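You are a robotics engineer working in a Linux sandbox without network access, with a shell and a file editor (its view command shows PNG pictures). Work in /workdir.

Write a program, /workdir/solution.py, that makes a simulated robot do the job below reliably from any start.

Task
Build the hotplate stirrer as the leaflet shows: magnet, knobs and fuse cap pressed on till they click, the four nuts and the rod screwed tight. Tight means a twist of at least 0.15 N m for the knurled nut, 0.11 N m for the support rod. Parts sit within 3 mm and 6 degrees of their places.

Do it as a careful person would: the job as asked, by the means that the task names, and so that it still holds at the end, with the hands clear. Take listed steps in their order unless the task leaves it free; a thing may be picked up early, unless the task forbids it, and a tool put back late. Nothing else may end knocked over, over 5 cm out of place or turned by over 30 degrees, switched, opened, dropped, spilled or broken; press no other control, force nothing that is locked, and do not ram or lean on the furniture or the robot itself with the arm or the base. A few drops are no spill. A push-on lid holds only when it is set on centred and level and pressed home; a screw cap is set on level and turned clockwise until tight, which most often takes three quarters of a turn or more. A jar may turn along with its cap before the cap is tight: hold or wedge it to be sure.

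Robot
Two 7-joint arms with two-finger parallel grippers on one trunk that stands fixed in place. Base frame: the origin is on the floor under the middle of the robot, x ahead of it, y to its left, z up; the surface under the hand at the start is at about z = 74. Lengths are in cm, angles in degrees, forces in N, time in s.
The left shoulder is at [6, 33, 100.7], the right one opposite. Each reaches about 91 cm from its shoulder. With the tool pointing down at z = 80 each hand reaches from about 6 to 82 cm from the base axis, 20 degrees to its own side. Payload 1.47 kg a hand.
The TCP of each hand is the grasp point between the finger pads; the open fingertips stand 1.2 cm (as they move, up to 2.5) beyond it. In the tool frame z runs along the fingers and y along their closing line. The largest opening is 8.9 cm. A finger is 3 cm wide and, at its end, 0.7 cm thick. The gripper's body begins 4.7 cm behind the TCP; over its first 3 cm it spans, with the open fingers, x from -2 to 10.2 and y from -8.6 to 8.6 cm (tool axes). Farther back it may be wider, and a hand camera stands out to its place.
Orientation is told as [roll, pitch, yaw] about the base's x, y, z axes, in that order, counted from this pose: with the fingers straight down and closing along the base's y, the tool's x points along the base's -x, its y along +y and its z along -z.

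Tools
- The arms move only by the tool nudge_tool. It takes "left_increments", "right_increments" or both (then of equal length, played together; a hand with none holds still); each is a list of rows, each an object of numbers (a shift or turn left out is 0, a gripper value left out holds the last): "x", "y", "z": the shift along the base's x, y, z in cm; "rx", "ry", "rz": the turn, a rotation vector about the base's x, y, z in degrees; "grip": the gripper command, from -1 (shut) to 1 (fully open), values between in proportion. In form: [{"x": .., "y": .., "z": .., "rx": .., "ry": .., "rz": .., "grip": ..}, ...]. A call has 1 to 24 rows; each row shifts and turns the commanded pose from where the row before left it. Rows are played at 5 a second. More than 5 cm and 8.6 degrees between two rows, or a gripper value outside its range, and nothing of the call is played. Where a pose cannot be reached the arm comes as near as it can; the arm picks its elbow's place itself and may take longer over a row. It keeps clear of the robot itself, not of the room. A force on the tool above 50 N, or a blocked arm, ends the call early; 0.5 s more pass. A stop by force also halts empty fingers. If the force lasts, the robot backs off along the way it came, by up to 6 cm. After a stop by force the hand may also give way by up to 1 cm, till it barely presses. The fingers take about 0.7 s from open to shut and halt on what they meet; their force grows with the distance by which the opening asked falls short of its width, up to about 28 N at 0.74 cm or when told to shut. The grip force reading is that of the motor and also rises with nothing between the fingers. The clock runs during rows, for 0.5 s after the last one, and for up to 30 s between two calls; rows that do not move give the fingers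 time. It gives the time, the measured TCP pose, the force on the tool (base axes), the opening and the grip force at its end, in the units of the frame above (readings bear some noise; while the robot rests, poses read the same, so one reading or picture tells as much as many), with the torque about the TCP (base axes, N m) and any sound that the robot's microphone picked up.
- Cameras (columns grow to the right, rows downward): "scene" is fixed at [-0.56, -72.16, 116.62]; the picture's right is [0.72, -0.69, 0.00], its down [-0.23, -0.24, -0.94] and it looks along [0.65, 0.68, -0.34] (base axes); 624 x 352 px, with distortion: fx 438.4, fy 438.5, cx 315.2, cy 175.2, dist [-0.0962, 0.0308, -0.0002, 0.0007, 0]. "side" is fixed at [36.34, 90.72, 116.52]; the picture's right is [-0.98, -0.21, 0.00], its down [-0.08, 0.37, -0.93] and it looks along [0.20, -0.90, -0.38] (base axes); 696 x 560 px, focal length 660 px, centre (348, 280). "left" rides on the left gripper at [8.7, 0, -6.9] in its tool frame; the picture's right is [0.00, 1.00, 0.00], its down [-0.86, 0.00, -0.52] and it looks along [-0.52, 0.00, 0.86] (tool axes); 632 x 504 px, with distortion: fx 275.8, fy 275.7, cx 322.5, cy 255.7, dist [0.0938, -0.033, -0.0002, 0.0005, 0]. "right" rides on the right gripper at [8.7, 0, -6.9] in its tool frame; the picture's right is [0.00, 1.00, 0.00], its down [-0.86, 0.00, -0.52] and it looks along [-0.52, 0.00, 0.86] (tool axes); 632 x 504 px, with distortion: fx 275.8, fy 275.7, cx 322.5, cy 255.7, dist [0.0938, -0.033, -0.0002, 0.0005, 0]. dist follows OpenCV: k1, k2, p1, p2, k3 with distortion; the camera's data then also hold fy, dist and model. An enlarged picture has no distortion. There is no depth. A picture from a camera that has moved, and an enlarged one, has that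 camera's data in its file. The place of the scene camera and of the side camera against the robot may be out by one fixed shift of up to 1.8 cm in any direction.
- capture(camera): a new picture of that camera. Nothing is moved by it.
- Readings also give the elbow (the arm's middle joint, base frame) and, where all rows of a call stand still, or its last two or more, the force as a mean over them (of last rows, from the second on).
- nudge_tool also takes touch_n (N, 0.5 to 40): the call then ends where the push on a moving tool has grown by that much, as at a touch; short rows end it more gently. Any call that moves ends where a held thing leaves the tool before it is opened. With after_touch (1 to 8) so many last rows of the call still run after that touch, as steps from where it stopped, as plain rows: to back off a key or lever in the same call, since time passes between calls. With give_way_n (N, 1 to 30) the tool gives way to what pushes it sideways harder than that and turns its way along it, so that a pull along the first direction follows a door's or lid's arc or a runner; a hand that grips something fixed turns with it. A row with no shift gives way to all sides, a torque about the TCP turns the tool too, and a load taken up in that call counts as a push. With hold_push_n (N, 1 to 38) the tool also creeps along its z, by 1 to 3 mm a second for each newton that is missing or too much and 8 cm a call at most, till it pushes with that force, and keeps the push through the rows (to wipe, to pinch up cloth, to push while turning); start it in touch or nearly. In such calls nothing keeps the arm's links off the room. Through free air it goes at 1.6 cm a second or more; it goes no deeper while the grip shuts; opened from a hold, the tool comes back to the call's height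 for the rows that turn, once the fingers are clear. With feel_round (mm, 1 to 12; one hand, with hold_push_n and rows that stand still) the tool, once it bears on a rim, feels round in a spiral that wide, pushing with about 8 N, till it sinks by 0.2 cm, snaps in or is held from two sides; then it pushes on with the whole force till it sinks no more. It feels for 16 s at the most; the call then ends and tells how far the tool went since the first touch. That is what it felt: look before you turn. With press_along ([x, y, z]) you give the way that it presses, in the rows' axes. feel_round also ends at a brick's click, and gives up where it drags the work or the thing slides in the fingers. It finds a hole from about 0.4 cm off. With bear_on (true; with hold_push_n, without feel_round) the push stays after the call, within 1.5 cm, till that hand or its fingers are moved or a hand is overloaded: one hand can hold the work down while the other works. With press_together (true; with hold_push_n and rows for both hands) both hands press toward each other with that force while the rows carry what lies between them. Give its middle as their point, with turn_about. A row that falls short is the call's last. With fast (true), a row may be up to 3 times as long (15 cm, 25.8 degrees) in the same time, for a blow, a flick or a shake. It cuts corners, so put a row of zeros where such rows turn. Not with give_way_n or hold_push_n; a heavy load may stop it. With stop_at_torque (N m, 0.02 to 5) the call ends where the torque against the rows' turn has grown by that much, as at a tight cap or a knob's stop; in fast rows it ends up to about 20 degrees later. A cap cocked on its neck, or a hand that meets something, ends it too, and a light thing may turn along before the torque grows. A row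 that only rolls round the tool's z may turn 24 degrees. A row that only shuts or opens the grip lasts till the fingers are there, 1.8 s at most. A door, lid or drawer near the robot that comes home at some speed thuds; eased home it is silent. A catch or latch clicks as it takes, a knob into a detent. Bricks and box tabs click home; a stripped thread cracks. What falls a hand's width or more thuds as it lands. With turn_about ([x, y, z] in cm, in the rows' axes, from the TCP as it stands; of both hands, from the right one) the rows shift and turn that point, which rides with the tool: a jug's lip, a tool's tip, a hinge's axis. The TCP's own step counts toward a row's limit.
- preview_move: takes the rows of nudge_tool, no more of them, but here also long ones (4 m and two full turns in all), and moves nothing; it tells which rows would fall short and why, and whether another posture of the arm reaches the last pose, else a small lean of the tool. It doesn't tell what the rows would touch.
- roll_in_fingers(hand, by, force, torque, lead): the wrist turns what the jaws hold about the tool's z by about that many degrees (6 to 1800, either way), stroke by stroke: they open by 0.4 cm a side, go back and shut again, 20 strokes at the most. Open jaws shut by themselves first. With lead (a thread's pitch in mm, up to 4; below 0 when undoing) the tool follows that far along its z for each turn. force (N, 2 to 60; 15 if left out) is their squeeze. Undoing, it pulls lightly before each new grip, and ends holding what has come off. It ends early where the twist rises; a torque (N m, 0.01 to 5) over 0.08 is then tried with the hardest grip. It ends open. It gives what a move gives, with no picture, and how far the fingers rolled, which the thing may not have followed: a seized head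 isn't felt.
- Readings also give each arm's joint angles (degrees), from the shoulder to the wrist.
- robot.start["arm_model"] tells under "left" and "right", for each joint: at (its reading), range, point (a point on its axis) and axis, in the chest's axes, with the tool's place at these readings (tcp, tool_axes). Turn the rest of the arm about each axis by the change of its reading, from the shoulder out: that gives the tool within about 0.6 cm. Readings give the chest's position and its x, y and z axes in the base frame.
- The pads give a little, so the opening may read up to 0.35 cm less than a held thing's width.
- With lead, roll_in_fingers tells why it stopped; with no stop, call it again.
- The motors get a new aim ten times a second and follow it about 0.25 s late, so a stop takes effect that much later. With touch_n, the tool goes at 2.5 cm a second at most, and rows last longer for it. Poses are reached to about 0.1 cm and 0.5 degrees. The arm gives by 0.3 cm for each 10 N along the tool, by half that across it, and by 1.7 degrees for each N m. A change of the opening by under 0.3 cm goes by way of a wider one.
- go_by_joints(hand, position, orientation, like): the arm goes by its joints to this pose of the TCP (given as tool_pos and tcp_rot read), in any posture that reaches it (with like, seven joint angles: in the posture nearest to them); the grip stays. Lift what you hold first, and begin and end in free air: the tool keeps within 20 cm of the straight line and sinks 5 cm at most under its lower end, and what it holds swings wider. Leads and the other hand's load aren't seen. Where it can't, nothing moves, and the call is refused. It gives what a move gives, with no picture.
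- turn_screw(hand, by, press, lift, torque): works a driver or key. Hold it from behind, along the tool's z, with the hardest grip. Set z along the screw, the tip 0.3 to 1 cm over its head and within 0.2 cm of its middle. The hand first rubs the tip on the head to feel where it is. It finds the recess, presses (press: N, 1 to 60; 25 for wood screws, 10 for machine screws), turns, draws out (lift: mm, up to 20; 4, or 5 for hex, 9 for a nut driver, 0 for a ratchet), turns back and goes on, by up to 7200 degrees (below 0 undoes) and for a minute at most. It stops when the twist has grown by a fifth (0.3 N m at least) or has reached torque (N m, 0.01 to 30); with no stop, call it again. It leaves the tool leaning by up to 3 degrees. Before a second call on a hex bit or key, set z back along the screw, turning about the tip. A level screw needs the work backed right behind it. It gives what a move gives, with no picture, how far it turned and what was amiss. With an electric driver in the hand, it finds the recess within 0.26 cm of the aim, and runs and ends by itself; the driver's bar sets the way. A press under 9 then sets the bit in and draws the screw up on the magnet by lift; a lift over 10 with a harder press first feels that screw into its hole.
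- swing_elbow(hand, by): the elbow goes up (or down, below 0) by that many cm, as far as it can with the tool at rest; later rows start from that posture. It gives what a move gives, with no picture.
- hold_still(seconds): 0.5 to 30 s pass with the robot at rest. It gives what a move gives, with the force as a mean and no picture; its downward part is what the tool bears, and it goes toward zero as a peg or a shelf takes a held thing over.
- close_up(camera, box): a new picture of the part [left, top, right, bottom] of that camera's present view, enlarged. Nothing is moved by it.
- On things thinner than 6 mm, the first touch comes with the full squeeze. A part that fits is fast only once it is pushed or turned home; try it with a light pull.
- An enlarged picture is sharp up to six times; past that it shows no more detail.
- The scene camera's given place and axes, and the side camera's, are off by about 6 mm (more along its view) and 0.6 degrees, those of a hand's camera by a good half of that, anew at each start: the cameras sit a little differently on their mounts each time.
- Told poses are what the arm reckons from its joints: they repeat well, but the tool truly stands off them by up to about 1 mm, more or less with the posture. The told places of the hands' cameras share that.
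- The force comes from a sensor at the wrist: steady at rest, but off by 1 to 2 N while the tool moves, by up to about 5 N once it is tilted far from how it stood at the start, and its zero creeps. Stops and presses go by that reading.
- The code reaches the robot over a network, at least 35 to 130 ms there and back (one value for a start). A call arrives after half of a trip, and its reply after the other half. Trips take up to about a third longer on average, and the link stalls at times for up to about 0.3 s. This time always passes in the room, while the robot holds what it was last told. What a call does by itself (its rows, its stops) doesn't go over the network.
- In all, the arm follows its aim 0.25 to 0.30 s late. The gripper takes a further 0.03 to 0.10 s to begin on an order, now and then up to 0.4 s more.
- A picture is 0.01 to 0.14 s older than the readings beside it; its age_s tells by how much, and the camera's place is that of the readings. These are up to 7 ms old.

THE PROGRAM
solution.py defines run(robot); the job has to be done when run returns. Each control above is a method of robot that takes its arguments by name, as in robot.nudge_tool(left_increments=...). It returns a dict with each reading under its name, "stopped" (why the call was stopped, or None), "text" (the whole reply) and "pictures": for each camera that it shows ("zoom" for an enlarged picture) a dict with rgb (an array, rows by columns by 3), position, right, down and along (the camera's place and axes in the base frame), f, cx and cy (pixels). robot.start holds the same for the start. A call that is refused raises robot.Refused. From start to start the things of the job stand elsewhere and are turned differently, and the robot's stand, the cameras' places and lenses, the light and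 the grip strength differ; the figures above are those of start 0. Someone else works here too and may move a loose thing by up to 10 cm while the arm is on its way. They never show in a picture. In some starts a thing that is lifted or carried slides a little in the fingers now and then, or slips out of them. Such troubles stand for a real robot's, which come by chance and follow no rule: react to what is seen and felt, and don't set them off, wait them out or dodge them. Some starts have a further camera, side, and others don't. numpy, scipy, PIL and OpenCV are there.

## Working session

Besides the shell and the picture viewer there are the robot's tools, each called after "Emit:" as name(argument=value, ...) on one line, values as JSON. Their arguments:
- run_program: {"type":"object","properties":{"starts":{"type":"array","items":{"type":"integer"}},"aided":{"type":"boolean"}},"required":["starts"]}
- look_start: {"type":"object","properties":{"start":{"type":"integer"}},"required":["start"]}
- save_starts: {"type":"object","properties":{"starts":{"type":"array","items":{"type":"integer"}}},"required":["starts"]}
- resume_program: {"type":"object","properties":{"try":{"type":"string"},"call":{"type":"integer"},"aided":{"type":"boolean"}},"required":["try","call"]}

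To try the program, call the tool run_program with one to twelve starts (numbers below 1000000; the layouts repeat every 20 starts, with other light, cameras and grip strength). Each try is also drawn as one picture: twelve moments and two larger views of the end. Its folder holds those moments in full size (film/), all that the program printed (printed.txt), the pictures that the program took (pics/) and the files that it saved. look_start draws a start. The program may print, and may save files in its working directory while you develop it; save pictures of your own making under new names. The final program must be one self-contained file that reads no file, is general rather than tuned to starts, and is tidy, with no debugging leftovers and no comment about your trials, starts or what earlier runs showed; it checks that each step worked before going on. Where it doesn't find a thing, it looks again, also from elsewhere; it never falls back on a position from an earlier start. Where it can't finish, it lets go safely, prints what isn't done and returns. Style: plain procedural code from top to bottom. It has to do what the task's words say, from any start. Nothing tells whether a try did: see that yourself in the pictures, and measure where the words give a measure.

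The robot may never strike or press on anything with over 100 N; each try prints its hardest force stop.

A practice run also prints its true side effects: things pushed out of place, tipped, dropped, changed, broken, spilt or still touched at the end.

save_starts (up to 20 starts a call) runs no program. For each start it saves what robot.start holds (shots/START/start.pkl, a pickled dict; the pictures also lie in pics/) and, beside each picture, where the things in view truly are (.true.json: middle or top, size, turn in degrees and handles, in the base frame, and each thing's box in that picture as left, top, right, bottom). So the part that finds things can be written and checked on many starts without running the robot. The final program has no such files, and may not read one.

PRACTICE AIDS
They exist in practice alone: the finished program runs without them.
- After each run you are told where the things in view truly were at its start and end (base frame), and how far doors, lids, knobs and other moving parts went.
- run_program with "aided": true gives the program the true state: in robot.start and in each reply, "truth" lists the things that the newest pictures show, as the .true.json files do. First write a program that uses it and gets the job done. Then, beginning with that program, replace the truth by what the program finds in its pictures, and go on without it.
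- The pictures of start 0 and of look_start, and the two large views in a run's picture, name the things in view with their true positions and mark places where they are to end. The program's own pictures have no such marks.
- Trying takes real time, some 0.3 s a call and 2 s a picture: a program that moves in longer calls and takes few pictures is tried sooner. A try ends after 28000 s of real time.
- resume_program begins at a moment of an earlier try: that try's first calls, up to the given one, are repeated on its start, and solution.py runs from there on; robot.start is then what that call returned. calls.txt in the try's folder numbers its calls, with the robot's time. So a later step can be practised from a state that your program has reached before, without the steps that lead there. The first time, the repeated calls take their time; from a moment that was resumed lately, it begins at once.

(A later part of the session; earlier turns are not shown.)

```bash
cd /workdir && cat src/50_move.py src/60_plan.py
```

```text
# ---------------------------------------------------------------- moving and looking

def note(job, reply):
    """Keeps the readings of a reply, and whether the last click heard was one that holds."""
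    job['read'].update({name: value for name, value in reply.items() if name.startswith(('left_', 'right_'))})
    for sound in re.findall(r'snap|pop', ' '.join(line for line in reply['text'].split('\n') if line.startswith('heard'))):
        job['clicked'] = sound == 'snap'
    return reply


def tool_of(job, hand):
    axes = Rotation.from_euler('xyz', job['read'][hand + '_tcp_rot'], degrees=True).as_matrix() @ DOWN
    return pose_of(job['read'][hand + '_tool_pos'], axes)


def width_of(job, hand):
    return float(np.clip(job['read'][hand + '_width'], 0, 8.88))


def grip_row(width):
    return {'grip': float(np.clip(width / 4.44 - 1, -1, 1))}


def held_by(job, hand):
    return job['held'] if job['held'] and job['held']['hand'] == hand else None


def let_fall(job, thing):
    """Notes that a thing has fallen, and lies somewhere round the place below."""
    points = surface(SHAPES[thing['kind']], 1.0, 0)
    while room_at(all_but(job, thing), carry(thing['pose'], points[:, :3]), points[:, 3]).min() > 0.3:
        thing['pose'] = shifted(thing['pose'], [0, 0, -0.25])
    thing['fallen'] = True


def play(job, hand, rows, **options):
    """Plays any number of rows. Tells whether they were stopped, and raises where a carried thing is lost."""
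    held = held_by(job, hand)
    for done in range(0, len(rows), 24):
        reply = note(job, job['robot'].nudge_tool(**{hand + '_increments': rows[done:done + 24]}, **options))
        if held:
            held['thing']['pose'] = tool_of(job, hand) @ held['pose']
            if width_of(job, hand) < held['width'] - 0.3 or 'left the tool' in (reply['stopped'] or ''):
                job['held'] = None
                let_fall(job, held['thing'])
                raise RuntimeError(f"the {held['thing']['kind']} has left the fingers")
        if reply['stopped']:
            return True
    return False


def rows_along(poses):
    steps = [np.r_[b[:3, 3] - a[:3, 3], turn_vector(b[:3, :3] @ a[:3, :3].T)] for a, b in zip(poses, poses[1:])]
    return [dict(zip(('x', 'y', 'z', 'rx', 'ry', 'rz'), map(float, step))) for step in steps]


def between(start, goal, step, angle=8.0, roll=None):
    """The poses on the straight way to a goal. The tool rolls about its z by the amount nearest to the given one."""
    swing = np.cross(start[:3, 2], goal[:3, 2])
    swing = swing / (np.linalg.norm(swing) + 1e-9) * np.degrees(np.arccos(np.clip(start[:3, 2] @ goal[:3, 2], -1, 1)))
    least = heading((turn(swing) @ start[:3, :3]).T @ goal[:3, 0])
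    roll = least if roll is None else roll + wrapped(least - roll)
    shift = goal[:3, 3] - start[:3, 3]
    count = int(max(1, np.ceil(np.linalg.norm(shift) / step), np.ceil(np.hypot(roll, np.linalg.norm(swing)) / angle)))
    return [pose_of(start[:3, 3] + share * shift, turn(share * swing) @ start[:3, :3] @ turn([0, 0, share * roll]))
            for share in np.arange(1, count + 1) / count]


def move_to(job, hand, goal, step=2.0, angle=6.0, **options):
    start = tool_of(job, hand)
    return play(job, hand, rows_along([start] + between(start, goal, step, angle)), **options)


def shift_by(job, hand, shift, step=2.0, **options):
    count = int(np.clip(np.ceil(np.linalg.norm(shift) / step), 1, 24))
    return play(job, hand, [dict(zip('xyz', map(float, np.array(shift) / count)))] * count, **options)


def settle(job, hand, goal, point=(0, 0, 0)):
    """Brings the tool to a pose, and a point of its frame above all, as nearly as the arm can."""
    for _ in range(3):
        tool = tool_of(job, hand)
        if np.linalg.norm(carry(tool, point) - carry(goal, point)) < 0.06 and off_by(tool, goal) < 0.13:
            break
        move_to(job, hand, goal)


def within_reach(job, hand, tool):
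    """A pose, drawn in toward the shoulder as far as the arm's length asks."""
    for _ in range(3):
        inward = (job['shoulder'][hand] - wrist_of(job, hand, tool)) * [1, 1, 0]
        lack = np.linalg.norm(job['shoulder'][hand] - wrist_of(job, hand, tool)) - ARM_LENGTH + 0.8
        tool = shifted(tool, max(lack, 0) * inward / np.linalg.norm(inward))
    return tool


def off_by(pose, goal):
    """How far a pose is off its goal; a degree counts as 2 mm."""
    return np.linalg.norm(pose[:3, 3] - goal[:3, 3]) + 0.2 * np.linalg.norm(turn_vector(pose[:3, :3] @ goal[:3, :3].T))


def wound_now(job, hand):
    """The hand's present winding. It lies beyond 0 or 360 where the elbow is swung to make up for it."""
    last_joint = job['read'][hand + '_joint angles'][6] + 180
    return last_joint + wrapped(winding(job, hand, tool_of(job, hand)) - last_joint)


def route(job, hand, goal, width, roll):
    """The legs of a free way to a pose: straight, or else up and across, and then down, at the lowest clear height."""
    start, held = tool_of(job, hand), held_by(job, hand)
    points = np.vstack([hand_points(opening) for opening in {width_of(job, hand), width}])
    if held:
        load = surface(SHAPES[held['thing']['kind']], 1.0, 0.2)
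        points = np.vstack([points, np.column_stack([carry(held['pose'], load[:, :3]), load[:, 3]])])
    things = all_but(job, held and held['thing']) + [dict(kind='hand', pose=tool_of(job, OTHER[hand]))]
    for height in [0] + list(np.arange(max(start[2, 3], goal[2, 3]), 116, 2.5)):
        up, over = [shifted(end, [0, 0, max(0, height - end[2, 3])]) for end in (start, goal)]
        across = [within_reach(job, hand, pose) for pose in between(up, over, 3.0, 7.5, roll)]
        if all(arm_room(job, hand, pose, points, things).min() > 1.0 for pose in across[:None if height else -1]):
            break
    rise = [within_reach(job, hand, pose) for pose in between(start, up, 3.0)] if up[2, 3] > start[2, 3] else []
    if over[2, 3] <= goal[2, 3]:
        return [rise + rise[-1:] + across + [goal]]
    return [rise + rise[-1:] + across, [within_reach(job, hand, pose) for pose in between(over, goal, 2.5)] + [goal]]


def follow(job, hand, poses, width=None):
    """Moves through some poses. Tells whether the tool got to the last one."""
    rows = rows_along([tool_of(job, hand)] + poses)
    if width is not None:
        rows[min(2, len(rows) - 1)].update(grip_row(width))
    if play(job, hand, rows):
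        raise RuntimeError(f'the {hand} arm met something')
    return off_by(tool_of(job, hand), poses[-1]) < 1.0


def cramped(job, hand):
    """Whether the shoulder has turned over, or the elbow has sunk to one side."""
    joints, tool = job['read'][hand + '_joint angles'], tool_of(job, hand)
    inward = -SIDE[hand] * heading(tool[:3, 3] - job['shoulder'][hand])
    return abs(joints[0] - inward) > 80 or (abs(joints[4]) > 80 and tilt_of(tool) > 150)


def rest_pose(job, hand, outward=25.0, wound=100.0, height=104.0):
    place = job['shoulder'][hand] * [1, 1, 0] + 56 * direction(SIDE[hand] * outward) + [0, 0, height]
    return pointing_down(job, hand, place, wound)


def ease(job, hand, goal):
    """Rises over all things, and swings the arm into its plain posture, elbow on top, on the way to a goal."""
    held, tool = held_by(job, hand), tool_of(job, hand)
    tops = [carry(thing['pose'], [0, 0, BOUNDS[thing['kind']][5]])[2] for thing in all_but(job, held and held['thing'])
            if thing['kind'] in COUNTS]
    height = max([96] + tops) + 8 if not held else max(104, max(tops) + 6 + np.linalg.norm(held['pose'][:3, 3]))
    if tool[2, 3] < height - 1:
        follow(job, hand, [within_reach(job, hand, pose) for pose in between(tool, shifted(tool, [0, 0, height - tool[2, 3]]), 3.0)])
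    outward, wound = SIDE[hand] * heading(goal[:3, 3] - job['shoulder'][hand]), np.clip(winding(job, hand, goal), 15, 345)
    poses = [rest_pose(job, hand, angle, wound, height) for angle in (outward, outward / 2 + 12, 25)]
    for pose in [pose for pose in poses[:2] if gap(pose[:3, 3], tool_of(job, OTHER[hand])[:3, 3]) > 35] + poses[2:]:
        orientation = Rotation.from_matrix(pose[:3, :3] @ DOWN).as_euler('xyz', degrees=True).tolist()
        like = np.array([-SIDE[hand] * heading(pose[:3, 3] - job['shoulder'][hand]), 20, 0, 85, 0, 75, wound - 180]).tolist()
        with suppress(job['robot'].Refused):
            return note(job, job['robot'].go_by_joints(hand=hand, position=pose[:3, 3].tolist(), orientation=orientation, like=like))
    with suppress(job['robot'].Refused):
        note(job, job['robot'].swing_elbow(hand=hand, by=20))


def travel(job, hand, goal, width=None):
    """Goes to a pose through free air, and sets the opening on the way."""
    for again in (False, True):
        if again or cramped(job, hand):
            ease(job, hand, goal)
        roll = SIDE[hand] * (wound_now(job, hand) - winding(job, hand, goal))
        legs = route(job, hand, goal, width or width_of(job, hand), roll)
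        if all(follow(job, hand, leg, width) and (again or not cramped(job, hand)) for leg in legs):
            return
    raise RuntimeError(f'the {hand} arm did not get to {goal[:3, 3].round()}')


def park(job, hand):
    goal = rest_pose(job, hand, wound=np.clip(wound_now(job, hand), 30, 330))
    if gap(tool_of(job, hand)[:3, 3], goal[:3, 3]) > 3:
        travel(job, hand, goal)


def take_turn(job, hand):
    """Gets the other hand out of this one's way."""
    job['hand'] = OTHER[hand]
    park(job, OTHER[hand])
    job['hand'] = hand


def look(job, hand, middle=None, radius=None, subject=None):
    """A view from a hand's camera: all of it, or enlarged round a point. It knows what may hide the subject."""
    lens = job['lens'][hand]
    size = np.array(lens['rgb'].shape[1::-1], float)
    centre, half = size / 2, size / 2
    if middle is not None:
        seen = local(tool_of(job, hand) @ job['camera'][hand] @ job['camera_error'][hand], middle)
        flat = seen[:2] / max(seen[2], 1.0)
        half = half * np.clip(2 * lens['f'] * radius / max(seen[2], 1.0) / size[1], 1 / 6, 1)
        centre = np.clip(lens['f'] * flat * (1 + lens['dist'][0] * min(flat @ flat, 1)) + [lens['cx'], lens['cy']], half, size - half)
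    box = np.clip(np.r_[centre - half, centre + half].round(), 0, np.r_[size, size])
    picture = note(job, job['robot'].close_up(camera=hand, box=[int(edge) for edge in box]))['pictures']['zoom']
    view = make_view(picture, job['camera_error'][hand])
    view['tool'] = make_view(picture)['camera'] @ np.linalg.inv(job['camera'][hand])
    own = dict(blocks=finger_shape(width_of(job, hand))['blocks'] + HAND_BLOCKS[:2])
    near = [thing for thing in all_but(job, subject) if middle is None or gap(thing['pose'][:3, 3], middle) < radius + 16]
    view['hidden_by'] = [(own, view['tool'])] + [(SHAPES[thing['kind']], thing['pose']) for thing in near
                                                 if not thing['kind'].endswith('mat')]
    return view


def viewpoints(job, hand, thing, distance):
    """Two free tool poses from which the hand's camera sees a thing well, and from different sides."""
    middle = middle_of(thing['kind'], thing['pose'])
    bounds = BOUNDS[thing['kind']]
    marks = carry(thing['pose'], [[0.7 * x, 0.7 * y, 0.3 + 0.6 * z] for x in bounds[:2] for y in bounds[2:4] for z in bounds[4:]])
    others = [other for other in all_but(job, thing) if gap(other['pose'][:3, 3], middle) < 22 and other['pose'][2, 3] < middle[2] + 9]
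    options = []
    for lean, back, wound in product((0, 25, 50), (0, 7, 14), range(20 + 10 * (job['setbacks'] % 3), 341, 30)):
        tool = pointing_down(job, hand, middle, wound, lean) @ pose_of([0, 0, -distance - back])
        if spare_reach(job, hand, tool) > 2:
            eye = (tool @ job['camera'][hand])[:3, 3]
            hidden = np.any([behind(SHAPES[other['kind']], other['pose'], marks, eye, 0.1) for other in others] or [[False]], 0)
            options.append((lean / 30 + back / 7 + 4 * hidden.mean(), wound, eye, tool))
    points, chosen = hand_points(width_of(job, hand)), []
    last_wound, last_eye = wound_now(job, hand), np.zeros(3)
    for _ in range(2):
        for _, wound, eye, tool in sorted(options, key=lambda option: option[0] + abs(option[1] - last_wound) / 200):
            if np.linalg.norm(eye - last_eye) > 7 and arm_room(job, hand, tool, points, job['things']).min() > 1.2:
                chosen.append(tool)
                last_wound, last_eye = wound, eye
                break
    return chosen


# ---------------------------------------------------------------- choosing grasps and places

# Where the fingers take each kind: x and y of the spot, how low the fingertips go, the way in which they close
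# (0 is along y), the width there, and the opening with which they come.
GRIPS = {
    'housing': [(-5.2, 0, 3.3, 90, 0.55, 3.1)],
    'fuse': [(0, 0, 2.35, 0, 0.62, 2.0)], 'rod': [(0, 0, 16.0, 0, 1.0, 3.0)],
    'board': [(0, 0, 0.7, 90, 1.77, 2.9), (0, 0, 0.7, 0, 3.56, 4.8)],
    'panel': [(-0.1, 0, 0.48, 90, 2.4, 3.8), (-0.1, 0, 0.48, 0, 4.18, 5.4)],
    'motor': [(0, 0, 1.7, 0, 4.38, 5.7)], 'magnet': [(0, 0, 0.17, 0, 4.78, 6.0)], 'cap': [(0, 0, 0.5, 0, 2.06, 3.3)],
    'red knob': [(0, 0, 0.4, 0, 2.94, 4.2)], 'blue knob': [(0, 0, 0.4, 0, 2.94, 4.2)],
    'shield': [(0, 6.52, 0.28, 0, 0.15, 1.8)], 'heater': [(0, 0, 0.7, 0, 1.98, 2.7)],
    'spacer': [(0, 0, 1.0, 0, 1.6, 2.8)], 'nut': [(0, 0, 0.17, 0, 2.16, 3.3)]}
LOOSE = 0.7


def first(pair):
    return pair[0]


def like_poses(kind, pose):
    """All the poses that a thing may as well be said to have."""
    axes = [pose[:3, :3]] if kind in SYMMETRY else [upright_along(pose[:3, 2]), upright_along(-pose[:3, 2])]
    return [centred(kind, middle_of(kind, pose), base @ turn([0, 0, yaw]))
            for base in axes[:2 if kind in REVERSIBLE else 1] for yaw in range(0, 360, SYMMETRY.get(kind, 15))]


def grasps_of(kind, steepest, highest=0.0):
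    """The ways to hold a kind, the plainest first. Each has the tool's pose in the thing's frame.

    Where the fingers reach below the thing's foot, it can only be set down with a drop, of the highest at most.
    """
    leans = [lean for lean in (0, 15, -15, 35, -35, 45, -45, 55, -55) if abs(lean) <= steepest]
    slides = (0, 0.4, -0.4, 0.75, -0.75, 1.1, -1.1) if steepest else (0,)
    grasps = []
    for rank, (x, y, low, way, width, opening) in enumerate(GRIPS[kind]):
        coming, leaving = [np.vstack([hand_points(width + 0.3), hand_points(wide)]) for wide in (opening, width + LOOSE)]
        for flip, lean, slide, rise in product((0, 180) if kind in SYMMETRY else (0,), leans, slides, (0, 0.25, 0.45)):
            axes = turn([0, 0, way + flip]) @ turn([0, lean, 0]) @ DOWN
            pose = pose_of([x, y, low + rise] - axes @ [slide, 0, tip_reach(width)], axes)
            inner = carry(pose, coming[:, :3])
            drop = max(0, (coming[:, 3] - inner[:, 2]).max() + 0.02)
            if drop <= highest and distance_to(SHAPES[kind], inner).min() > 0.07:
                grasps.append(dict(cost=0.3 * rank + abs(lean) / 25 + abs(slide) + 3 * rise + 2 * drop, pose=pose, drop=drop,
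                                   width=width, opening=opening, coming=coming, leaving=leaving))
    return sorted(grasps, key=lambda grasp: grasp['cost'])


def end_grasps(kind):
    """The ways to hold a round thing by its two ends, as it lies on its side."""
    length = BOUNDS[kind][5]
    points = np.vstack([hand_points(length + 0.3), hand_points(length + 1.3)])
    ways = product([turn([side * 90, 0, 0]) @ DOWN for side in (1, -1)], (0, 0.5, -0.5, 1, -1))
    return [dict(cost=abs(slide), pose=pose_of([0, 0, length / 2] - axes @ [slide, 0, tip_reach(length) - 0.35], axes), drop=0.1,
                 width=length, opening=length + 1.3, coming=points, leaving=points) for axes, slide in ways]


def strain(job, hand, tool, wanted):
    """How awkward a tool pose is for the arm, given the winding that it would like; infinite where it is out of reach."""
    if tool[2, 2] > -0.5 or abs(tool[2, 1]) > 0.6:
        return np.inf
    spare, wound = spare_reach(job, hand, tool), winding(job, hand, tool)
    if spare < 1.2 or not 6 < wound < 350:
        return np.inf
    failures = sum(2 if off_by(tool, pose) < 5 else 0.6 * (gap(tool[:3, 3], pose[:3, 3]) < 4)
                   for other, pose in job['failed'] if other == hand)
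    across = max(0, -SIDE[hand] * heading(tool[:3, 3] - job['shoulder'][hand]) - 40) / 15
    return 0.5 * max(0, 4 - spare) + max(0, abs(wound - 175) - 145) / 20 + abs(wound - wanted) / 300 + 1 + tool[2, 2] + across + failures


def best_tool(job, hand, options, wanted, points, things, limit):
    """Of some (cost, tool pose) pairs, the one that suits the arm best and leaves it room, if that costs under a limit."""
    best = (limit, None)
    for cost, tool in sorted([(cost + strain(job, hand, tool, wanted), tool) for cost, tool in options], key=first):
        if cost >= best[0]:
            break
        if (carry(tool, points[:, :3])[:, 2] - points[:, 3]).min() > TABLE and arm_room(job, hand, tool, points, things).min() > 0:
            room = min(arm_room(job, hand, shifted(tool, back * -tool[:3, 2]), points, things).min() for back in (0.5, 3.5))
            best = min(best, (cost + 5 * max(0, 0.5 - room), tool), key=first)
    return best


def plan(job, thing, grasps, goals):
    """The cheapest way to take a thing with one of some grasps to one of some (cost, pose) goals; None if there is none."""
    kind, others = thing['kind'], all_but(job, thing)
    starts, best = like_poses(kind, thing['pose']), dict(cost=12.0)
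    for grasp, hand in product(grasps, SIDE):
        cost = grasp['cost'] + 0.4 * (hand != job['hand'])
        if cost >= best['cost']:
            continue
        takes = [(cost, start @ grasp['pose']) for start in starts]
        cost, take = best_tool(job, hand, takes, wound_now(job, hand), grasp['coming'], others, best['cost'])
        if take is None:
            continue
        wanted = 165 + 400 * SIDE[hand] if kind == 'rod' else winding(job, hand, take)
        puts = [(cost + extra, shifted(goal @ grasp['pose'], [0, 0, grasp['drop']])) for extra, goal in goals]
        cost, put = best_tool(job, hand, puts, wanted, grasp['leaving'], others, best['cost'])
        if put is not None:
            best = dict(cost=cost, hand=hand, grasp=grasp, take=take, put=put)
    return best if 'hand' in best else None


def free_places(job, thing, hands, shunned):
    """Some (cost, pose) pairs at which a thing can stand level and in the clear, where one of the hands reaches it."""
    kind, bounds = thing['kind'], BOUNDS[thing['kind']]
    cells = CHART.reshape(-1, 3)
    ground = ground_at(job, cells)
    standing = [other for other in all_but(job, thing) + shunned if not other['kind'].endswith('mat')]
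    free = room_at([dict(other, pose=shifted(other['pose'], [0, 0, 9])) for other in standing], cells + [0, 0, 10], 0 * ground) > 1
    clear = 0
    for level, colour in ((TABLE, 'table'), (TABLE + MAT, 'mat')):
        usable = (free & (ground == level)).reshape(CHART.shape[:2]) & (cv2.blur(job['chart'][colour], (3, 3)) > 0.45)
        clear = clear + 0.5 * cv2.distanceTransform(np.uint8(usable), cv2.DIST_L2, 5)
    far = np.min([np.abs(gap(cells.T, job['shoulder'][hand]) - 48) for hand in hands], 0)
    costs = 0.35 * np.maximum(0, bounds[1] + 3 - clear.ravel()) + 0.3 * np.maximum(0, far - 16) + gap(cells.T, thing['pose'][:3, 3]) / 50
    costs[(clear.ravel() < bounds[1] + 0.3) | (far > 21)] = np.inf
    rim = [[x, y, 0] for x in np.linspace(*bounds[:2], 5) for y in np.linspace(*bounds[2:4], 7)]
    places = []
    for _ in range(6):
        cell = costs.argmin()
        for yaw in range(0, 360, 30) if np.isfinite(costs[cell]) else ():
            pose = flat_pose(*cells[cell, :2], ground[cell], yaw)
            if kind not in SYMMETRY or sample(clear, 2 * (carry(pose, rim) - cells[0])[None, :, 1::-1]).min() > 0.3:
                places.append((costs[cell], pose))
        costs[gap(cells.T, cells[cell]) < 8] = np.inf
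    return places


def reach_over(job, hand, point):
    """The spare reach of a hand that points down at a point."""
    return spare_reach(job, hand, pose_of(point, DOWN))


def housing_place(job):
    """Where on the bare table the housing should stand, so that the arms reach all its seats and the top plate."""
    housing = things_of(job, 'housing')[0]
    rods = things_of(job, 'rod')
    rod_hands = [hand for hand in SIDE if hand == 'left' or (rods and reach_over(job, hand, carry(rods[0]['pose'], [0, 0, 20])) > 2.5)]
    wishes = [(rod_hands, (11.3, 5, 25.5), 4.0), (['left'], (2.1, 0, 13), 2.0), (['left'], (11.3, -5, 12), 0.7)]
    wishes += [(['right'], (x, y, 13), 0.25) for x, y in STUDS + [(-9.6, 4.6), (-9.6, -4.6)]]
    # The farther the right hand must lean to get at the top plate, the more room it needs in front of it.
    corner = np.full(2, np.inf)
    for plate in things_of(job, 'top'):
        lack = max(0, 2.5 - reach_over(job, 'right', plate['pose'][:3, 3] + [0, -7.5, 4]))
        corner = plate['pose'][:2, 3] - [min(17.5, 11.5 + 0.6 * lack), 20]
    between_mats = np.abs(CHART[0, :, 1] - housing['pose'][1, 3]) < 7
    table_edge = CHART[np.argmax(cv2.blur(job['chart']['table'][:, between_mats], (1, 5)).mean(1) > 0.5), 0, 0]
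    foot = surface(dict(blocks=[(-13.3, 13.3, -8.3, 8.3, 0, 0.1)]), 2.0, 0)[:, :3]
    options = [(np.inf, housing['pose'])]
    for x, y in product(np.arange(-18, 0.1), np.arange(-5, 5.1, 0.5)):
        pose = shifted(housing['pose'], [x, y, 0])
        if (x, y) == (0, 0) or (ground_at(job, carry(pose, foot)).max() == TABLE and carry(pose, foot)[:, 0].min() > table_edge - 2):
            cost = sum(weight * max(0, 3 - max(reach_over(job, hand, carry(pose, seat)) for hand in hands)) for hands, seat, weight in wishes)
            cost += np.maximum(0, pose[:2, 3] - corner).sum() + 0.05 * np.hypot(x, 2 * y)
            options.append((cost + ((x, y) != (0, 0)) * (0.7 + 0.4 * len(in_the_way(job, pose))), pose))
    return min(options, key=first)[1]


def in_the_way(job, place):
    """The loose things that the housing would meet, or come too near, on its way to a place."""
    start = things_of(job, 'housing')[0]['pose']
    met = []
    for thing in things_of(job, *GRIPS):
        if thing['kind'] not in ('housing', *ON_MAT):
            points = carry(thing['pose'], surface(dict(blocks=[BOUNDS[thing['kind']]]), 3.0, 0)[:, :3])
            before, after = [distance_to(SHAPES['housing'], local(pose, points)).min() for pose in (start, place)]
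            if after < min(1.5, before - 0.3):
                met.append(thing)
    return met
```

```bash
cd /workdir && cat src/10_shapes.py src/20_fit.py; cat mk.sh ed.py; cp -r src tmp/src_026
```

```text
# ---------------------------------------------------------------- shapes
# A shape stands on its origin, with z up. Its edges are rings (x, y, radius, z), frames (x0, x1, y0, y1, z, corner),
# lines (two ends) and the sides of its posts. Its solids are posts (x, y, radius, z0, z1) and blocks (x0 ... z1).
# step is the spacing of the points along its edges, rough how far the real edges may stray from them.
# The x of the housing, the board and the panel points to the stirrer's rear.

TABLE = 74.0
MAT = 0.6
HOLES = [(5.0, 5.0), (5.0, -5.0), (-5.0, 5.0), (-5.0, -5.0)]
STUDS = [(2.11 + x, y) for x, y in HOLES]
# The gripper's body, the box on its back and its camera, in the tool frame.
HAND_BLOCKS = [(-2, 2.2, -4.6, 4.6, -7.7, -4.7), (-3, 3, -4.6, 4.6, -14, -7.7), (-5, -3, -2.5, 2.5, -11.5, -7.3),
               (3, 6, -2, 2, -10.5, -7.5), (6, 10.2, -2.3, 2.3, -10, -5.9)]
SHAPES = {
    'hand': dict(blocks=HAND_BLOCKS + [(-1.6, 1.6, -3.8, 3.8, -3, 2.6), (-1.3, 1.3, -5.5, 5.5, -6.5, -2.4)],
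                 posts=[(0, 0, 5.2, -30, -14)]),
    'housing': dict(
        step=0.5, rough=0.04,
        frames=[(-12.86, 12.86, -7.76, 7.76, 5.75, 1.4), (-4.93, 9.49, -7.32, 7.32, 5.75, 0.9),
                (-12.33, -5.48, -7.32, 7.32, 5.75, 0.9)],
        rings=[(2.11, 0, 2.58, 2.29), (2.11, 0, 2.28, 2.29), (11.31, 5, 1.19, 7.1), (11.31, 5, 0.41, 7.1)]
        + [(x, y, 0.24, 9.32) for x, y in STUDS],
        posts=[(x, y, 0.3, 5.8, 9.3) for x, y in STUDS] + [(x, y, 0.88, 1.5, 5.8) for x, y in STUDS]
        + [(11.31, 5, 1.19, 5.8, 7.1), (11.31, -5, 1.07, 5.8, 7.3), (11.31, -5, 0.6, 7.3, 8.0)],
        blocks=[(-12.4, 12.4, 7.32, 7.76, 0, 5.72), (-12.4, 12.4, -7.76, -7.32, 0, 5.72),
                (-12.86, -12.33, -7.3, 7.3, 0, 5.72), (9.49, 12.86, -7.3, 7.3, 0, 5.72),
                (-5.48, -4.93, -7.3, 7.3, 0, 5.72), (-12.4, 12.4, -7.3, 7.3, 0, 1.4)]),
    'spacer': dict(
        step=0.12, rough=0.025, posts=[(0, 0, 0.8, 0, 2.0)],
        rings=[(0, 0, 0.8, 0.08), (0, 0, 0.78, 1.96), (0, 0, 0.35, 0.07), (0, 0, 0.35, 1.93)]),
    'nut': dict(
        step=0.12, rough=0.05, posts=[(0, 0, 1.08, 0, 1.0)],
        rings=[(0, 0, 1.03, 0.04), (0, 0, 1.03, 0.96), (0, 0, 0.33, 0.02), (0, 0, 0.33, 0.98)]),
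    'red knob': dict(step=0.12, rough=0.07, posts=[(0, 0, 1.47, 0, 1.78)], rings=[(0, 0, 1.43, 0), (0, 0, 1.46, 1.75)]),
    'cap': dict(step=0.1, rough=0.06, posts=[(0, 0, 1.03, 0, 2.0)], rings=[(0, 0, 1.0, 0), (0, 0, 1.02, 1.97)]),
    'magnet': dict(
        step=0.2, rough=0.03, posts=[(0, 0, 2.39, 0, 1.0)],
        rings=[(0, 0, 2.39, 0), (0, 0, 2.39, 1.0), (0, 0, 1.08, 1.0), (0, 0, 0.42, 1.0)]),
    'motor': dict(
        step=0.2, rough=0.03, posts=[(0, 0, 2.19, 0, 2.85), (0, 0, 0.25, 3.1, 4.1)],
        rings=[(0, 0, 2.19, z) for z in (0.2, 0.79, 2.18, 2.82)] + [(0, 0, 1.99, 3.03), (0, 0, 0.61, 3.11)]),
    'fuse': dict(step=0.06, rough=0.02, posts=[(0, 0, 0.31, 1.2, 3.15)], rings=[(0, 0, 0.24, 3.2), (0, 0, 0.31, 2.54)]),
    'rod': dict(
        step=0.3, rough=0.03, posts=[(0, 0, 0.5, 2.9, 21.1), (0, 0, 1.1, 1.3, 2.85)],
        rings=[(0, 0, 0.41, 21.2), (0, 0, 1.06, 2.9), (0, 0, 1.1, 1.3)]),
    'board': dict(
        step=0.3, rough=0.035,
        frames=[(-2.8, 2.8, -6.5, 6.5, 0.16, 0.4), (-0.885, 0.885, -1.78, 1.78, 1.98, 0.1), (1.55, 2.4, 2.2, 3.4, 1.0, 0.05)]
        + [(-1.29, 0.09, y - 0.69, y + 0.69, 1.15, 0.1) for y in (-4.62, 4.62)],
        rings=[(1.8, -5.57, 0.25, 0.16), (1.8, 5.57, 0.25, 0.16)],
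        posts=[(-0.6, -4.62, 0.29, 1.15, 3.77), (-0.6, 4.62, 0.29, 1.15, 3.77)],
        blocks=[(-2.8, 2.8, -6.5, 6.5, 0, 0.16), (-0.885, 0.885, -1.78, 1.78, 0.1, 1.98), (1.55, 2.4, 2.2, 3.4, 0.1, 1.0),
                (-1.29, 0.09, -5.31, -3.93, 0.1, 1.15), (-1.29, 0.09, 3.93, 5.31, 0.1, 1.15)]),
    'panel': dict(
        step=0.3, rough=0.035, frames=[(-3.8, 3.8, -7.59, 7.59, 0.33, 0.9), (-1.4, 1.13, -2.09, 2.09, 1.25, 0.2)],
        rings=[(-0.68, y, radius, 0.33) for y in (-4.6, 4.6) for radius in (1.76, 2.24)],
        blocks=[(-3.8, 3.8, -7.59, 7.59, 0, 0.33), (-1.3, 1.1, -2.09, 2.09, 0.3, 1.25)]),
    'shield': dict(
        step=0.4, rough=0.04, frames=[(-6.6, 6.6, -6.6, 6.6, 0.94, 0.3), (-6.6, 6.6, -6.6, 6.6, 0, 0.3)],
        rings=[(x, y, 0.36, 0.13) for x, y in HOLES],
        blocks=[(-6.6, 6.6, -6.6, 6.6, 0, 0.13), (-6.6, -6.45, -6.6, 6.6, 0, 0.94), (6.45, 6.6, -6.6, 6.6, 0, 0.94),
                (-6.6, 6.6, -6.6, -6.45, 0, 0.94), (-6.6, 6.6, 6.45, 6.6, 0, 0.94)]),
    'heater': dict(
        step=0.4, rough=0.04, frames=[(-6.3, 6.3, -6.3, 6.3, 0.34, 0.7)],
        rings=[(x, y, 0.366, 0.34) for x, y in HOLES] + [(0, 0, 0.99, 1.5), (0, 0, 4.19, 0.87), (0, 0, 2.56, 0.93)],
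        posts=[(0, 0, 0.99, 0.34, 1.5)], blocks=[(-6.3, 6.3, -6.3, 6.3, 0, 0.34)]),
    'top': dict(
        step=0.4, rough=0.05, frames=[(-6.79, 6.79, -6.79, 6.79, 2.3, 1.0), (-6.8, 6.8, -6.8, 6.8, 0, 1.0)],
        blocks=[(-6.8, 6.8, -6.8, 6.8, 0, 2.3)]),
    'parts mat': dict(
        step=0.7, rough=0.08,
        frames=[(-16.5, 16.5, -16.5, 16.5, MAT, 1.2), (0.7, 3.7, -12.1, -3.1, 1.4, 0.1), (9.6, 13.6, -11.1, -4.1, 1.4, 0.1)],
        posts=[(-4.9, y, 0.25, MAT, 1.3) for y in (11.9, 5.9, -0.1, -6.1)],
        blocks=[(-16.5, 16.5, -16.5, 16.5, 0, MAT), (0.7, 3.7, -12.1, -3.1, 0, 1.4), (9.6, 13.6, -11.1, -4.1, 0, 1.4)]),
    'plates mat': dict(
        step=0.7, rough=0.08, frames=[(-16.5, 16.5, -16.5, 16.5, MAT, 1.2)],
        posts=[(-4, -4.5, 0.77, MAT, 1.76), (-5.8, -12.5, 1.28, MAT, 1.9)],
        blocks=[(-16.5, 16.5, -16.5, 16.5, 0, MAT), (-12, -5, 5, 12, 0, 2.2), (5, 12, 5, 12, 0, 2.2), (5, 12, -12, -5, 0, 4.1)]),
    'tray': dict(step=0.7, rough=0.1, frames=[(-21.3, 21.3, -7, 7, MAT, 1.2)], blocks=[(-21.3, 21.3, -7, 7, 0, 2.2)]),
    'leaflet': dict(
        step=0.7, rough=0.1, lines=[(0, -21, 0.3, 0, 21, 0.3), (0, -21, 0.3, 15.4, -21, 28), (0, 21, 0.3, 15.4, 21, 28)],
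        blocks=[(1.3 * i, 19, -21, 21, 0, 2.4 * (i + 1)) for i in range(13)]),
}
SHAPES['blue knob'] = SHAPES['red knob']


def bounds_of(shape):
    """The block that holds all the solids of a shape."""
    solids = np.array(shape.get('blocks', []) + [(x - r, x + r, y - r, y + r, z0, z1) for x, y, r, z0, z1 in shape.get('posts', [])])
    return np.where([1, 0, 1, 0, 1, 0], solids.min(0), solids.max(0))


BOUNDS = {kind: bounds_of(shape) for kind, shape in SHAPES.items()}


# ---------------------------------------------------------------- poses

def turn(vector):
    """Rotation matrix of a rotation vector."""
    return Rotation.from_rotvec(np.array(vector, float), degrees=True).as_matrix()


def turn_vector(matrix):
    return Rotation.from_matrix(matrix).as_rotvec(degrees=True)


def pose_of(position, axes=np.eye(3)):
    pose = np.eye(4)
    pose[:3, :3], pose[:3, 3] = axes, position
    return pose


def flat_pose(x, y, z, yaw=0.0):
    return pose_of([x, y, z], turn([0, 0, yaw]))


def shifted(pose, shift):
    return pose_of(pose[:3, 3] + shift, pose[:3, :3])


def carry(pose, points):
    """Points given in the frame of a pose, in the base frame."""
    return np.asarray(points, float) @ pose[:3, :3].T + pose[:3, 3]


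def local(pose, points):
    """Points of the base frame, in the frame of a pose."""
    return (np.asarray(points, float) - pose[:3, 3]) @ pose[:3, :3]


def heading(vector):
    return np.degrees(np.arctan2(vector[1], vector[0]))


def direction(angle):
    return np.array([np.cos(np.radians(angle)), np.sin(np.radians(angle)), 0.0])


def tilt_of(pose):
    return np.degrees(np.arccos(np.clip(pose[2, 2], -1, 1)))


def wrapped(angle, period=360.0):
    return (angle + period / 2) % period - period / 2


def gap(a, b):
    """Distance of two points, seen from above."""
    return np.hypot(a[0] - b[0], a[1] - b[1])


def middle_of(kind, pose):
    return carry(pose, [0, 0, BOUNDS[kind][5] / 2])


def centred(kind, middle, axes):
    """The pose of a thing with these axes whose middle is at the given point."""
    return pose_of(middle - axes[:, 2] * BOUNDS[kind][5] / 2, axes)


def upright_along(axis):
    """Axes with z along the given one and y level."""
    return turn([0, 0, heading(axis)]) @ turn([0, np.degrees(np.arccos(np.clip(axis[2], -1, 1))), 0])


# ---------------------------------------------------------------- fitting shapes to pictures

def make_view(picture, mount_error=np.eye(4)):
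    """A picture with its camera's pose, corrected by how the camera really sits."""
    told = pose_of(picture['position'], np.column_stack([picture['right'], picture['down'], picture['along']]))
    told[:3, :3] = Rotation.from_matrix(told[:3, :3]).as_matrix()
    rgb = np.asarray(picture['rgb'], np.uint8)
    lab = cv2.cvtColor(rgb.astype(np.float32) / 255, cv2.COLOR_RGB2Lab) * np.float32([1, 1.3, 1.3])
    return dict(camera=told @ mount_error, f=picture['f'], centre=np.array([picture['cx'], picture['cy']]),
                rgb=rgb, lab=cv2.GaussianBlur(lab, (0, 0), 1.0), hidden_by=[])


def project(view, points):
    """Pixels of points, and the pixels that a cm spans there."""
    seen = local(view['camera'], points)
    scale = view['f'] / np.maximum(seen[..., 2], 1.0)
    return seen[..., :2] * scale[..., None] + view['centre'], scale


def on_level(view, pixels, z):
    """Where the rays through pixels meet the level z."""
    flat = (np.asarray(pixels, float) - view['centre']) / view['f']
    rays = np.concatenate([flat, np.ones_like(flat[..., :1])], -1) @ view['camera'][:3, :3].T
    eye = view['camera'][:3, 3]
    return eye + rays * ((z - eye[2]) / np.minimum(rays[..., 2:], -1e-3))


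def sample(image, pixels):
    """Image values at a two-dimensional array of pixels."""
    return cv2.remap(image, pixels.astype(np.float32), None, cv2.INTER_LINEAR, borderMode=cv2.BORDER_REPLICATE)


def in_picture(view, pixels, border=3):
    rows, columns = view['rgb'].shape[:2]
    return ((pixels > border) & (pixels < [columns - 1 - border, rows - 1 - border])).all(-1)


def behind(shape, pose, points, eye, margin):
    """Which points the solids of a shape, grown by a margin, hide from the eye."""
    start = local(pose, points)
    ray = local(pose, eye) - start + 1e-9
    length = np.linalg.norm(ray, axis=1)
    hidden = np.zeros(len(start), bool)
    for x0, x1, y0, y1, z0, z1 in shape.get('blocks', ()):
        a = (np.array([x0, y0, z0]) - margin - start) / ray
        b = (np.array([x1, y1, z1]) + margin - start) / ray
        enter = np.maximum(np.minimum(a, b).max(1), 0.3 / length)
        hidden |= enter < np.minimum(np.maximum(a, b).min(1), 1)
    for x, y, radius, z0, z1 in shape.get('posts', ()):
        off = start[:, :2] - [x, y]
        square = (ray[:, :2] ** 2).sum(1)
        middle = -(off * ray[:, :2]).sum(1) / square
        half = np.sqrt(np.maximum(middle ** 2 - ((off ** 2).sum(1) - (radius + margin) ** 2) / square, 0))
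        a, b = (z0 - margin - start[:, 2]) / ray[:, 2], (z1 + margin - start[:, 2]) / ray[:, 2]
        enter = np.maximum(np.maximum(middle - half, np.minimum(a, b)), 0.3 / length)
        hidden |= enter < np.minimum(np.minimum(middle + half, np.maximum(a, b)), 1)
    return hidden


def outline(shape, eye):
    """Points and tangents along all the edges of a shape, for an eye given in the shape's frame."""
    step = shape['step']
    lines = [(np.array(line[:3], float), np.array(line[3:], float)) for line in shape.get('lines', ())]
    points, tangents = [], []
    for x, y, radius, z in shape.get('rings', ()):
        angle = np.linspace(0, 2 * np.pi, max(16, int(6.3 * radius / step)), endpoint=False)
        points.append(np.column_stack([x + radius * np.cos(angle), y + radius * np.sin(angle), 0 * angle + z]))
        tangents.append(np.column_stack([-np.sin(angle), np.cos(angle), 0 * angle]))
    for x0, x1, y0, y1, z, corner in shape.get('frames', ()):
        lines += [(np.array([x0 + corner, y, z]), np.array([x1 - corner, y, z])) for y in (y0, y1)]
        lines += [(np.array([x, y0 + corner, z]), np.array([x, y1 - corner, z])) for x in (x0, x1)]
    for x, y, radius, z0, z1 in shape.get('posts', ()):
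        toward = eye[:2] - [x, y]
        spread = np.degrees(np.arccos(min(1.0, radius / (np.hypot(*toward) + 1e-6))))
        for side in (-1, 1):
            foot = np.array([x, y, 0]) + radius * direction(heading(toward) + side * spread)
            lines.append((foot + [0, 0, z0], foot + [0, 0, z1]))
    for a, b in lines:
        count = max(3, int(np.linalg.norm(b - a) / step))
        points.append(a + np.outer((np.arange(count) + 0.5) / count, b - a))
        tangents.append(np.tile((b - a) / np.linalg.norm(b - a), (count, 1)))
    return np.concatenate(points), np.concatenate(tangents)


def visible_edges(view, shape, pose):
    """The edge points of a shape that a view can show, in the base frame, with their normals in the picture."""
    eye = view['camera'][:3, 3]
    points, tangents = outline(shape, local(pose, eye))
    points, tangents = carry(pose, points), tangents @ pose[:3, :3].T
    pixels = project(view, points)[0]
    shown = in_picture(view, pixels) & ~behind(shape, pose, points, eye, -0.03)
    for other, other_pose in view['hidden_by']:
        shown &= ~behind(other, other_pose, points, eye, 0.1)
    along = project(view, points + 0.01 * tangents)[0] - pixels
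    normals = along[:, ::-1] * [1, -1] / (np.linalg.norm(along, axis=1, keepdims=True) + 1e-12)
    return points[shown], normals[shown], shown


def nearest_edges(view, points, normals, reach):
    """For each point, how far along its normal the likeliest edge lies (cm), and how clear that edge is (0 to 1)."""
    pixels, scale = project(view, points)
    half = int(np.clip(2 * reach * np.median(scale), 3, 60))
    steps = np.arange(-half - 1, half + 2)
    line = pixels[:, None] + steps[:, None] * normals[:, None]
    across = 1.5 * normals[:, None, ::-1] * [1, -1]
    profile = (sample(view['lab'], line - across) + sample(view['lab'], line) + sample(view['lab'], line + across)) / 3
    slope = np.linalg.norm(profile[:, 2:] - profile[:, :-2], axis=2) / 2
    before, here, after = slope[:, :-2], slope[:, 1:-1], slope[:, 2:]
    nearness = np.exp(-0.5 * (steps[2:-2] / np.maximum(reach * scale, 1.5)[:, None]) ** 2)
    merit = np.where((here >= before) & (here > after), here / (here + 1.5) * nearness, 0)
    pick = np.arange(len(points)), merit.argmax(1)
    bend = np.maximum(2 * here[pick] - before[pick] - after[pick], 1e-6)
    offset = steps[2:-2][pick[1]] + np.clip((after[pick] - before[pick]) / (2 * bend), -0.5, 0.5)
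    clear = np.clip((here[pick] - 0.25) / 0.6, 0, 1) * (merit[pick] > 0)
    return offset / scale, clear


def edge_pulls(view, shape, pose, reach):
    """The edge points that a view shows; along what, how far and how surely it pulls each; and which lie on an edge."""
    points, normals, _ = visible_edges(view, shape, pose)
    if len(points) < 6:
        return np.zeros((0, 3)), np.zeros((0, 3)), np.zeros(0), np.zeros(0), np.zeros(0)
    offset, clear = nearest_edges(view, points, normals, reach)
    seen = local(view['camera'], points)
    push = np.column_stack([normals, -(normals * seen[:, :2]).sum(1) / seen[:, 2]]) @ view['camera'][:3, :3].T
    grain = max(shape['rough'], 0.8 / np.median(project(view, points)[1]))
    weight = clear / (1 + (offset / max(reach, grain)) ** 2) ** 2 / (1.5 * grain) ** 2
    return points, push, offset, weight, clear * (np.abs(offset) < 1.3 * grain)


def fit(views, shape, guess, slack, reach=0.3, axes=np.eye(3)):
    """Moves a shape onto the edges in the views. Gives its pose, and the share of its edges that were found.

    slack tells how far the pose may be off the guess: three shifts and three turns, along the given axes.
    """
    pose = guess.copy()
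    frame = np.kron(np.eye(2), axes.T)
    stiffness = frame.T @ np.diag(1 / np.r_[slack[:3], np.radians(slack[3:])] ** 2) @ frame
    for width in np.r_[np.geomspace(reach, shape['rough'], 7), [shape['rough']] * 2]:
        strain = np.r_[pose[:3, 3] - guess[:3, 3], np.radians(turn_vector(pose[:3, :3] @ guess[:3, :3].T))]
        points, push, offset, weight, found = map(np.concatenate, zip(*[edge_pulls(view, shape, pose, width) for view in views]))
        rows = np.column_stack([push, np.cross(points - pose[:3, 3], push)])
        step = np.linalg.solve(stiffness + rows.T @ (rows * weight[:, None]), rows.T @ (weight * offset) - stiffness @ strain)
        pose = pose_of(pose[:3, 3] + step[:3], turn(np.degrees(step[3:])) @ pose[:3, :3])
    return pose, (np.mean(found) if len(found) >= 15 else 0.0)


def best_fit(views, shape, guesses, slack, reach):
    return max((fit(views, shape, guess, slack, reach) for guess in guesses), key=lambda result: result[1])


def fit_with_camera(views, shape, pose, certainty):
    """Fits a level shape of known height together with the camera's seat on its hand, which the views then take on.

    certainty is the inverse of the seat's covariance in the tool frame. Gives the pose and the new certainty.
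    """
    strain = np.zeros(6)
    for width in np.geomspace(0.3, shape['rough'], 6):
        matrix, vector = np.eye(9), np.r_[-certainty @ strain, 0, 0, 0]
        matrix[:6, :6] = certainty
        for view in views:
            points, push, offset, weight, _ = edge_pulls(view, shape, pose, width)
            inner, against = local(view['tool'], points), -push @ view['tool'][:3, :3]
            rows = np.column_stack([against, np.cross(inner, against), push[:, :2], np.cross(points - pose[:3, 3], push)[:, 2]])
            weight = weight * 15 / max(len(points), 15)
            matrix, vector = matrix + rows.T @ (rows * weight[:, None]), vector + rows.T @ (weight * offset)
        step = np.linalg.solve(matrix, vector)
        strain += step[:6]
        pose = pose_of(pose[:3, 3] + [step[6], step[7], 0], turn([0, 0, np.degrees(step[8])]) @ pose[:3, :3])
        for view in views:
            view['camera'] = view['tool'] @ pose_of(step[:3], turn(np.degrees(step[3:6]))) @ np.linalg.solve(view['tool'], view['camera'])
    return pose, np.linalg.inv(np.linalg.inv(matrix)[:6, :6])


def edge_field(view, blur):
    """The direction of the edges at each pixel, as a doubled angle, smeared over some pixels."""
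    lab = cv2.GaussianBlur(view['lab'], (0, 0), max(0.5, blur / 3))
    dx, dy = cv2.Sobel(lab, -1, 1, 0, scale=0.125), cv2.Sobel(lab, -1, 0, 1, scale=0.125)
    xx, yy, xy = (dx * dx).sum(2), (dy * dy).sum(2), (dx * dy).sum(2)
    field = np.dstack([xx - yy, 2 * xy]) / (xx + yy + 0.5)[..., None]
    return cv2.GaussianBlur(field, (0, 0), blur)


def scan(view, shape, guesses, span, step):
    """Slides each guess over a level grid; gives the best place of each as (score, pose)."""
    scale = project(view, guesses[0][:3, 3])[1]
    field = edge_field(view, max(0.7, 0.5 * step * scale))
    ticks = np.arange(-span, span + step / 2, step)
    shifts = np.array([[x, y, 0] for x in ticks for y in ticks])
    results = []
    for guess in guesses:
        points, normals, _ = visible_edges(view, shape, guess)
        if len(points) < 10:
            results.append((0.0, guess))
            continue
        few = slice(None, None, 1 + len(points) // 200)
        points, normals = points[few], normals[few]
        pixels = project(view, points + shifts[:, None])[0]
        doubled = np.column_stack([normals[:, 0] ** 2 - normals[:, 1] ** 2, 2 * normals[:, 0] * normals[:, 1]])
        scores = ((sample(field, pixels) * doubled).sum(2) * in_picture(view, pixels)).mean(1)
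        results.append((scores.max(), shifted(guess, shifts[scores.argmax()])))
    return results


def best_of(results, count):
    """The poses of the best few (score, pose) pairs."""
    return [pose for _, pose in sorted(results, key=lambda result: -result[0])[:count]]


def scan_together(views, shape, guesses, span, step):
    """Scans every view, and sets each guess where the rays to its best places meet."""
    middle = np.array([0, 0, bounds_of(shape)[5] / 2])
    results = []
    for guess, found in zip(guesses, zip(*[scan(view, shape, guesses, span, step) for view in views])):
        matrix = np.diag([0, 0, 0.002])
        vector = matrix @ carry(guess, middle)
        for view, (_, pose) in zip(views, found):
            ray = carry(pose, middle) - view['camera'][:3, 3]
            across = np.eye(3) - np.outer(ray, ray) / (ray @ ray)
            matrix, vector = matrix + across, vector + across @ carry(pose, middle)
        shift = np.linalg.solve(matrix, vector) - carry(guess, middle)
        results.append((np.mean([score for score, _ in found]), shifted(guess, shift)))
    return results
#!/bin/bash
# usage: [CAP=secs] [X=extra.py] mk.sh 'python expr of steps' [resume.pkl]   (dev build)   |   mk.sh final
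cd /workdir
if [ "$1" = final ]; then cat src/*.py > solution.py; else
{ cat src/*.py dev_shim.py; echo "RESUME = '$2'"; echo "CAP = ${CAP:-2300}"; echo "def pick_steps(robot, S):"; echo "    return $1"; [ -n "$X" ] && cat $X; } > solution.py; fi
python3 -m py_compile solution.py && python3 -m pyflakes solution.py 2>/dev/null; wc -l solution.py
def sub(f,a,b,n=1):
    s=open('/workdir/src/'+f.replace('.py','')+'.py').read(); assert s.count(a)>=1,(f,a); open('/workdir/src/'+f.replace('.py','')+'.py','w').write(s.replace(a,b) if n==0 else s.replace(a,b,n))
def cut(f,start,end,new):
    s=open('/workdir/src/'+f.replace('.py','')+'.py').read(); i=s.index(start); j=s.index(end,i) if end else len(s); open('/workdir/src/'+f.replace('.py','')+'.py','w').write(s[:i]+new+s[j:])
```

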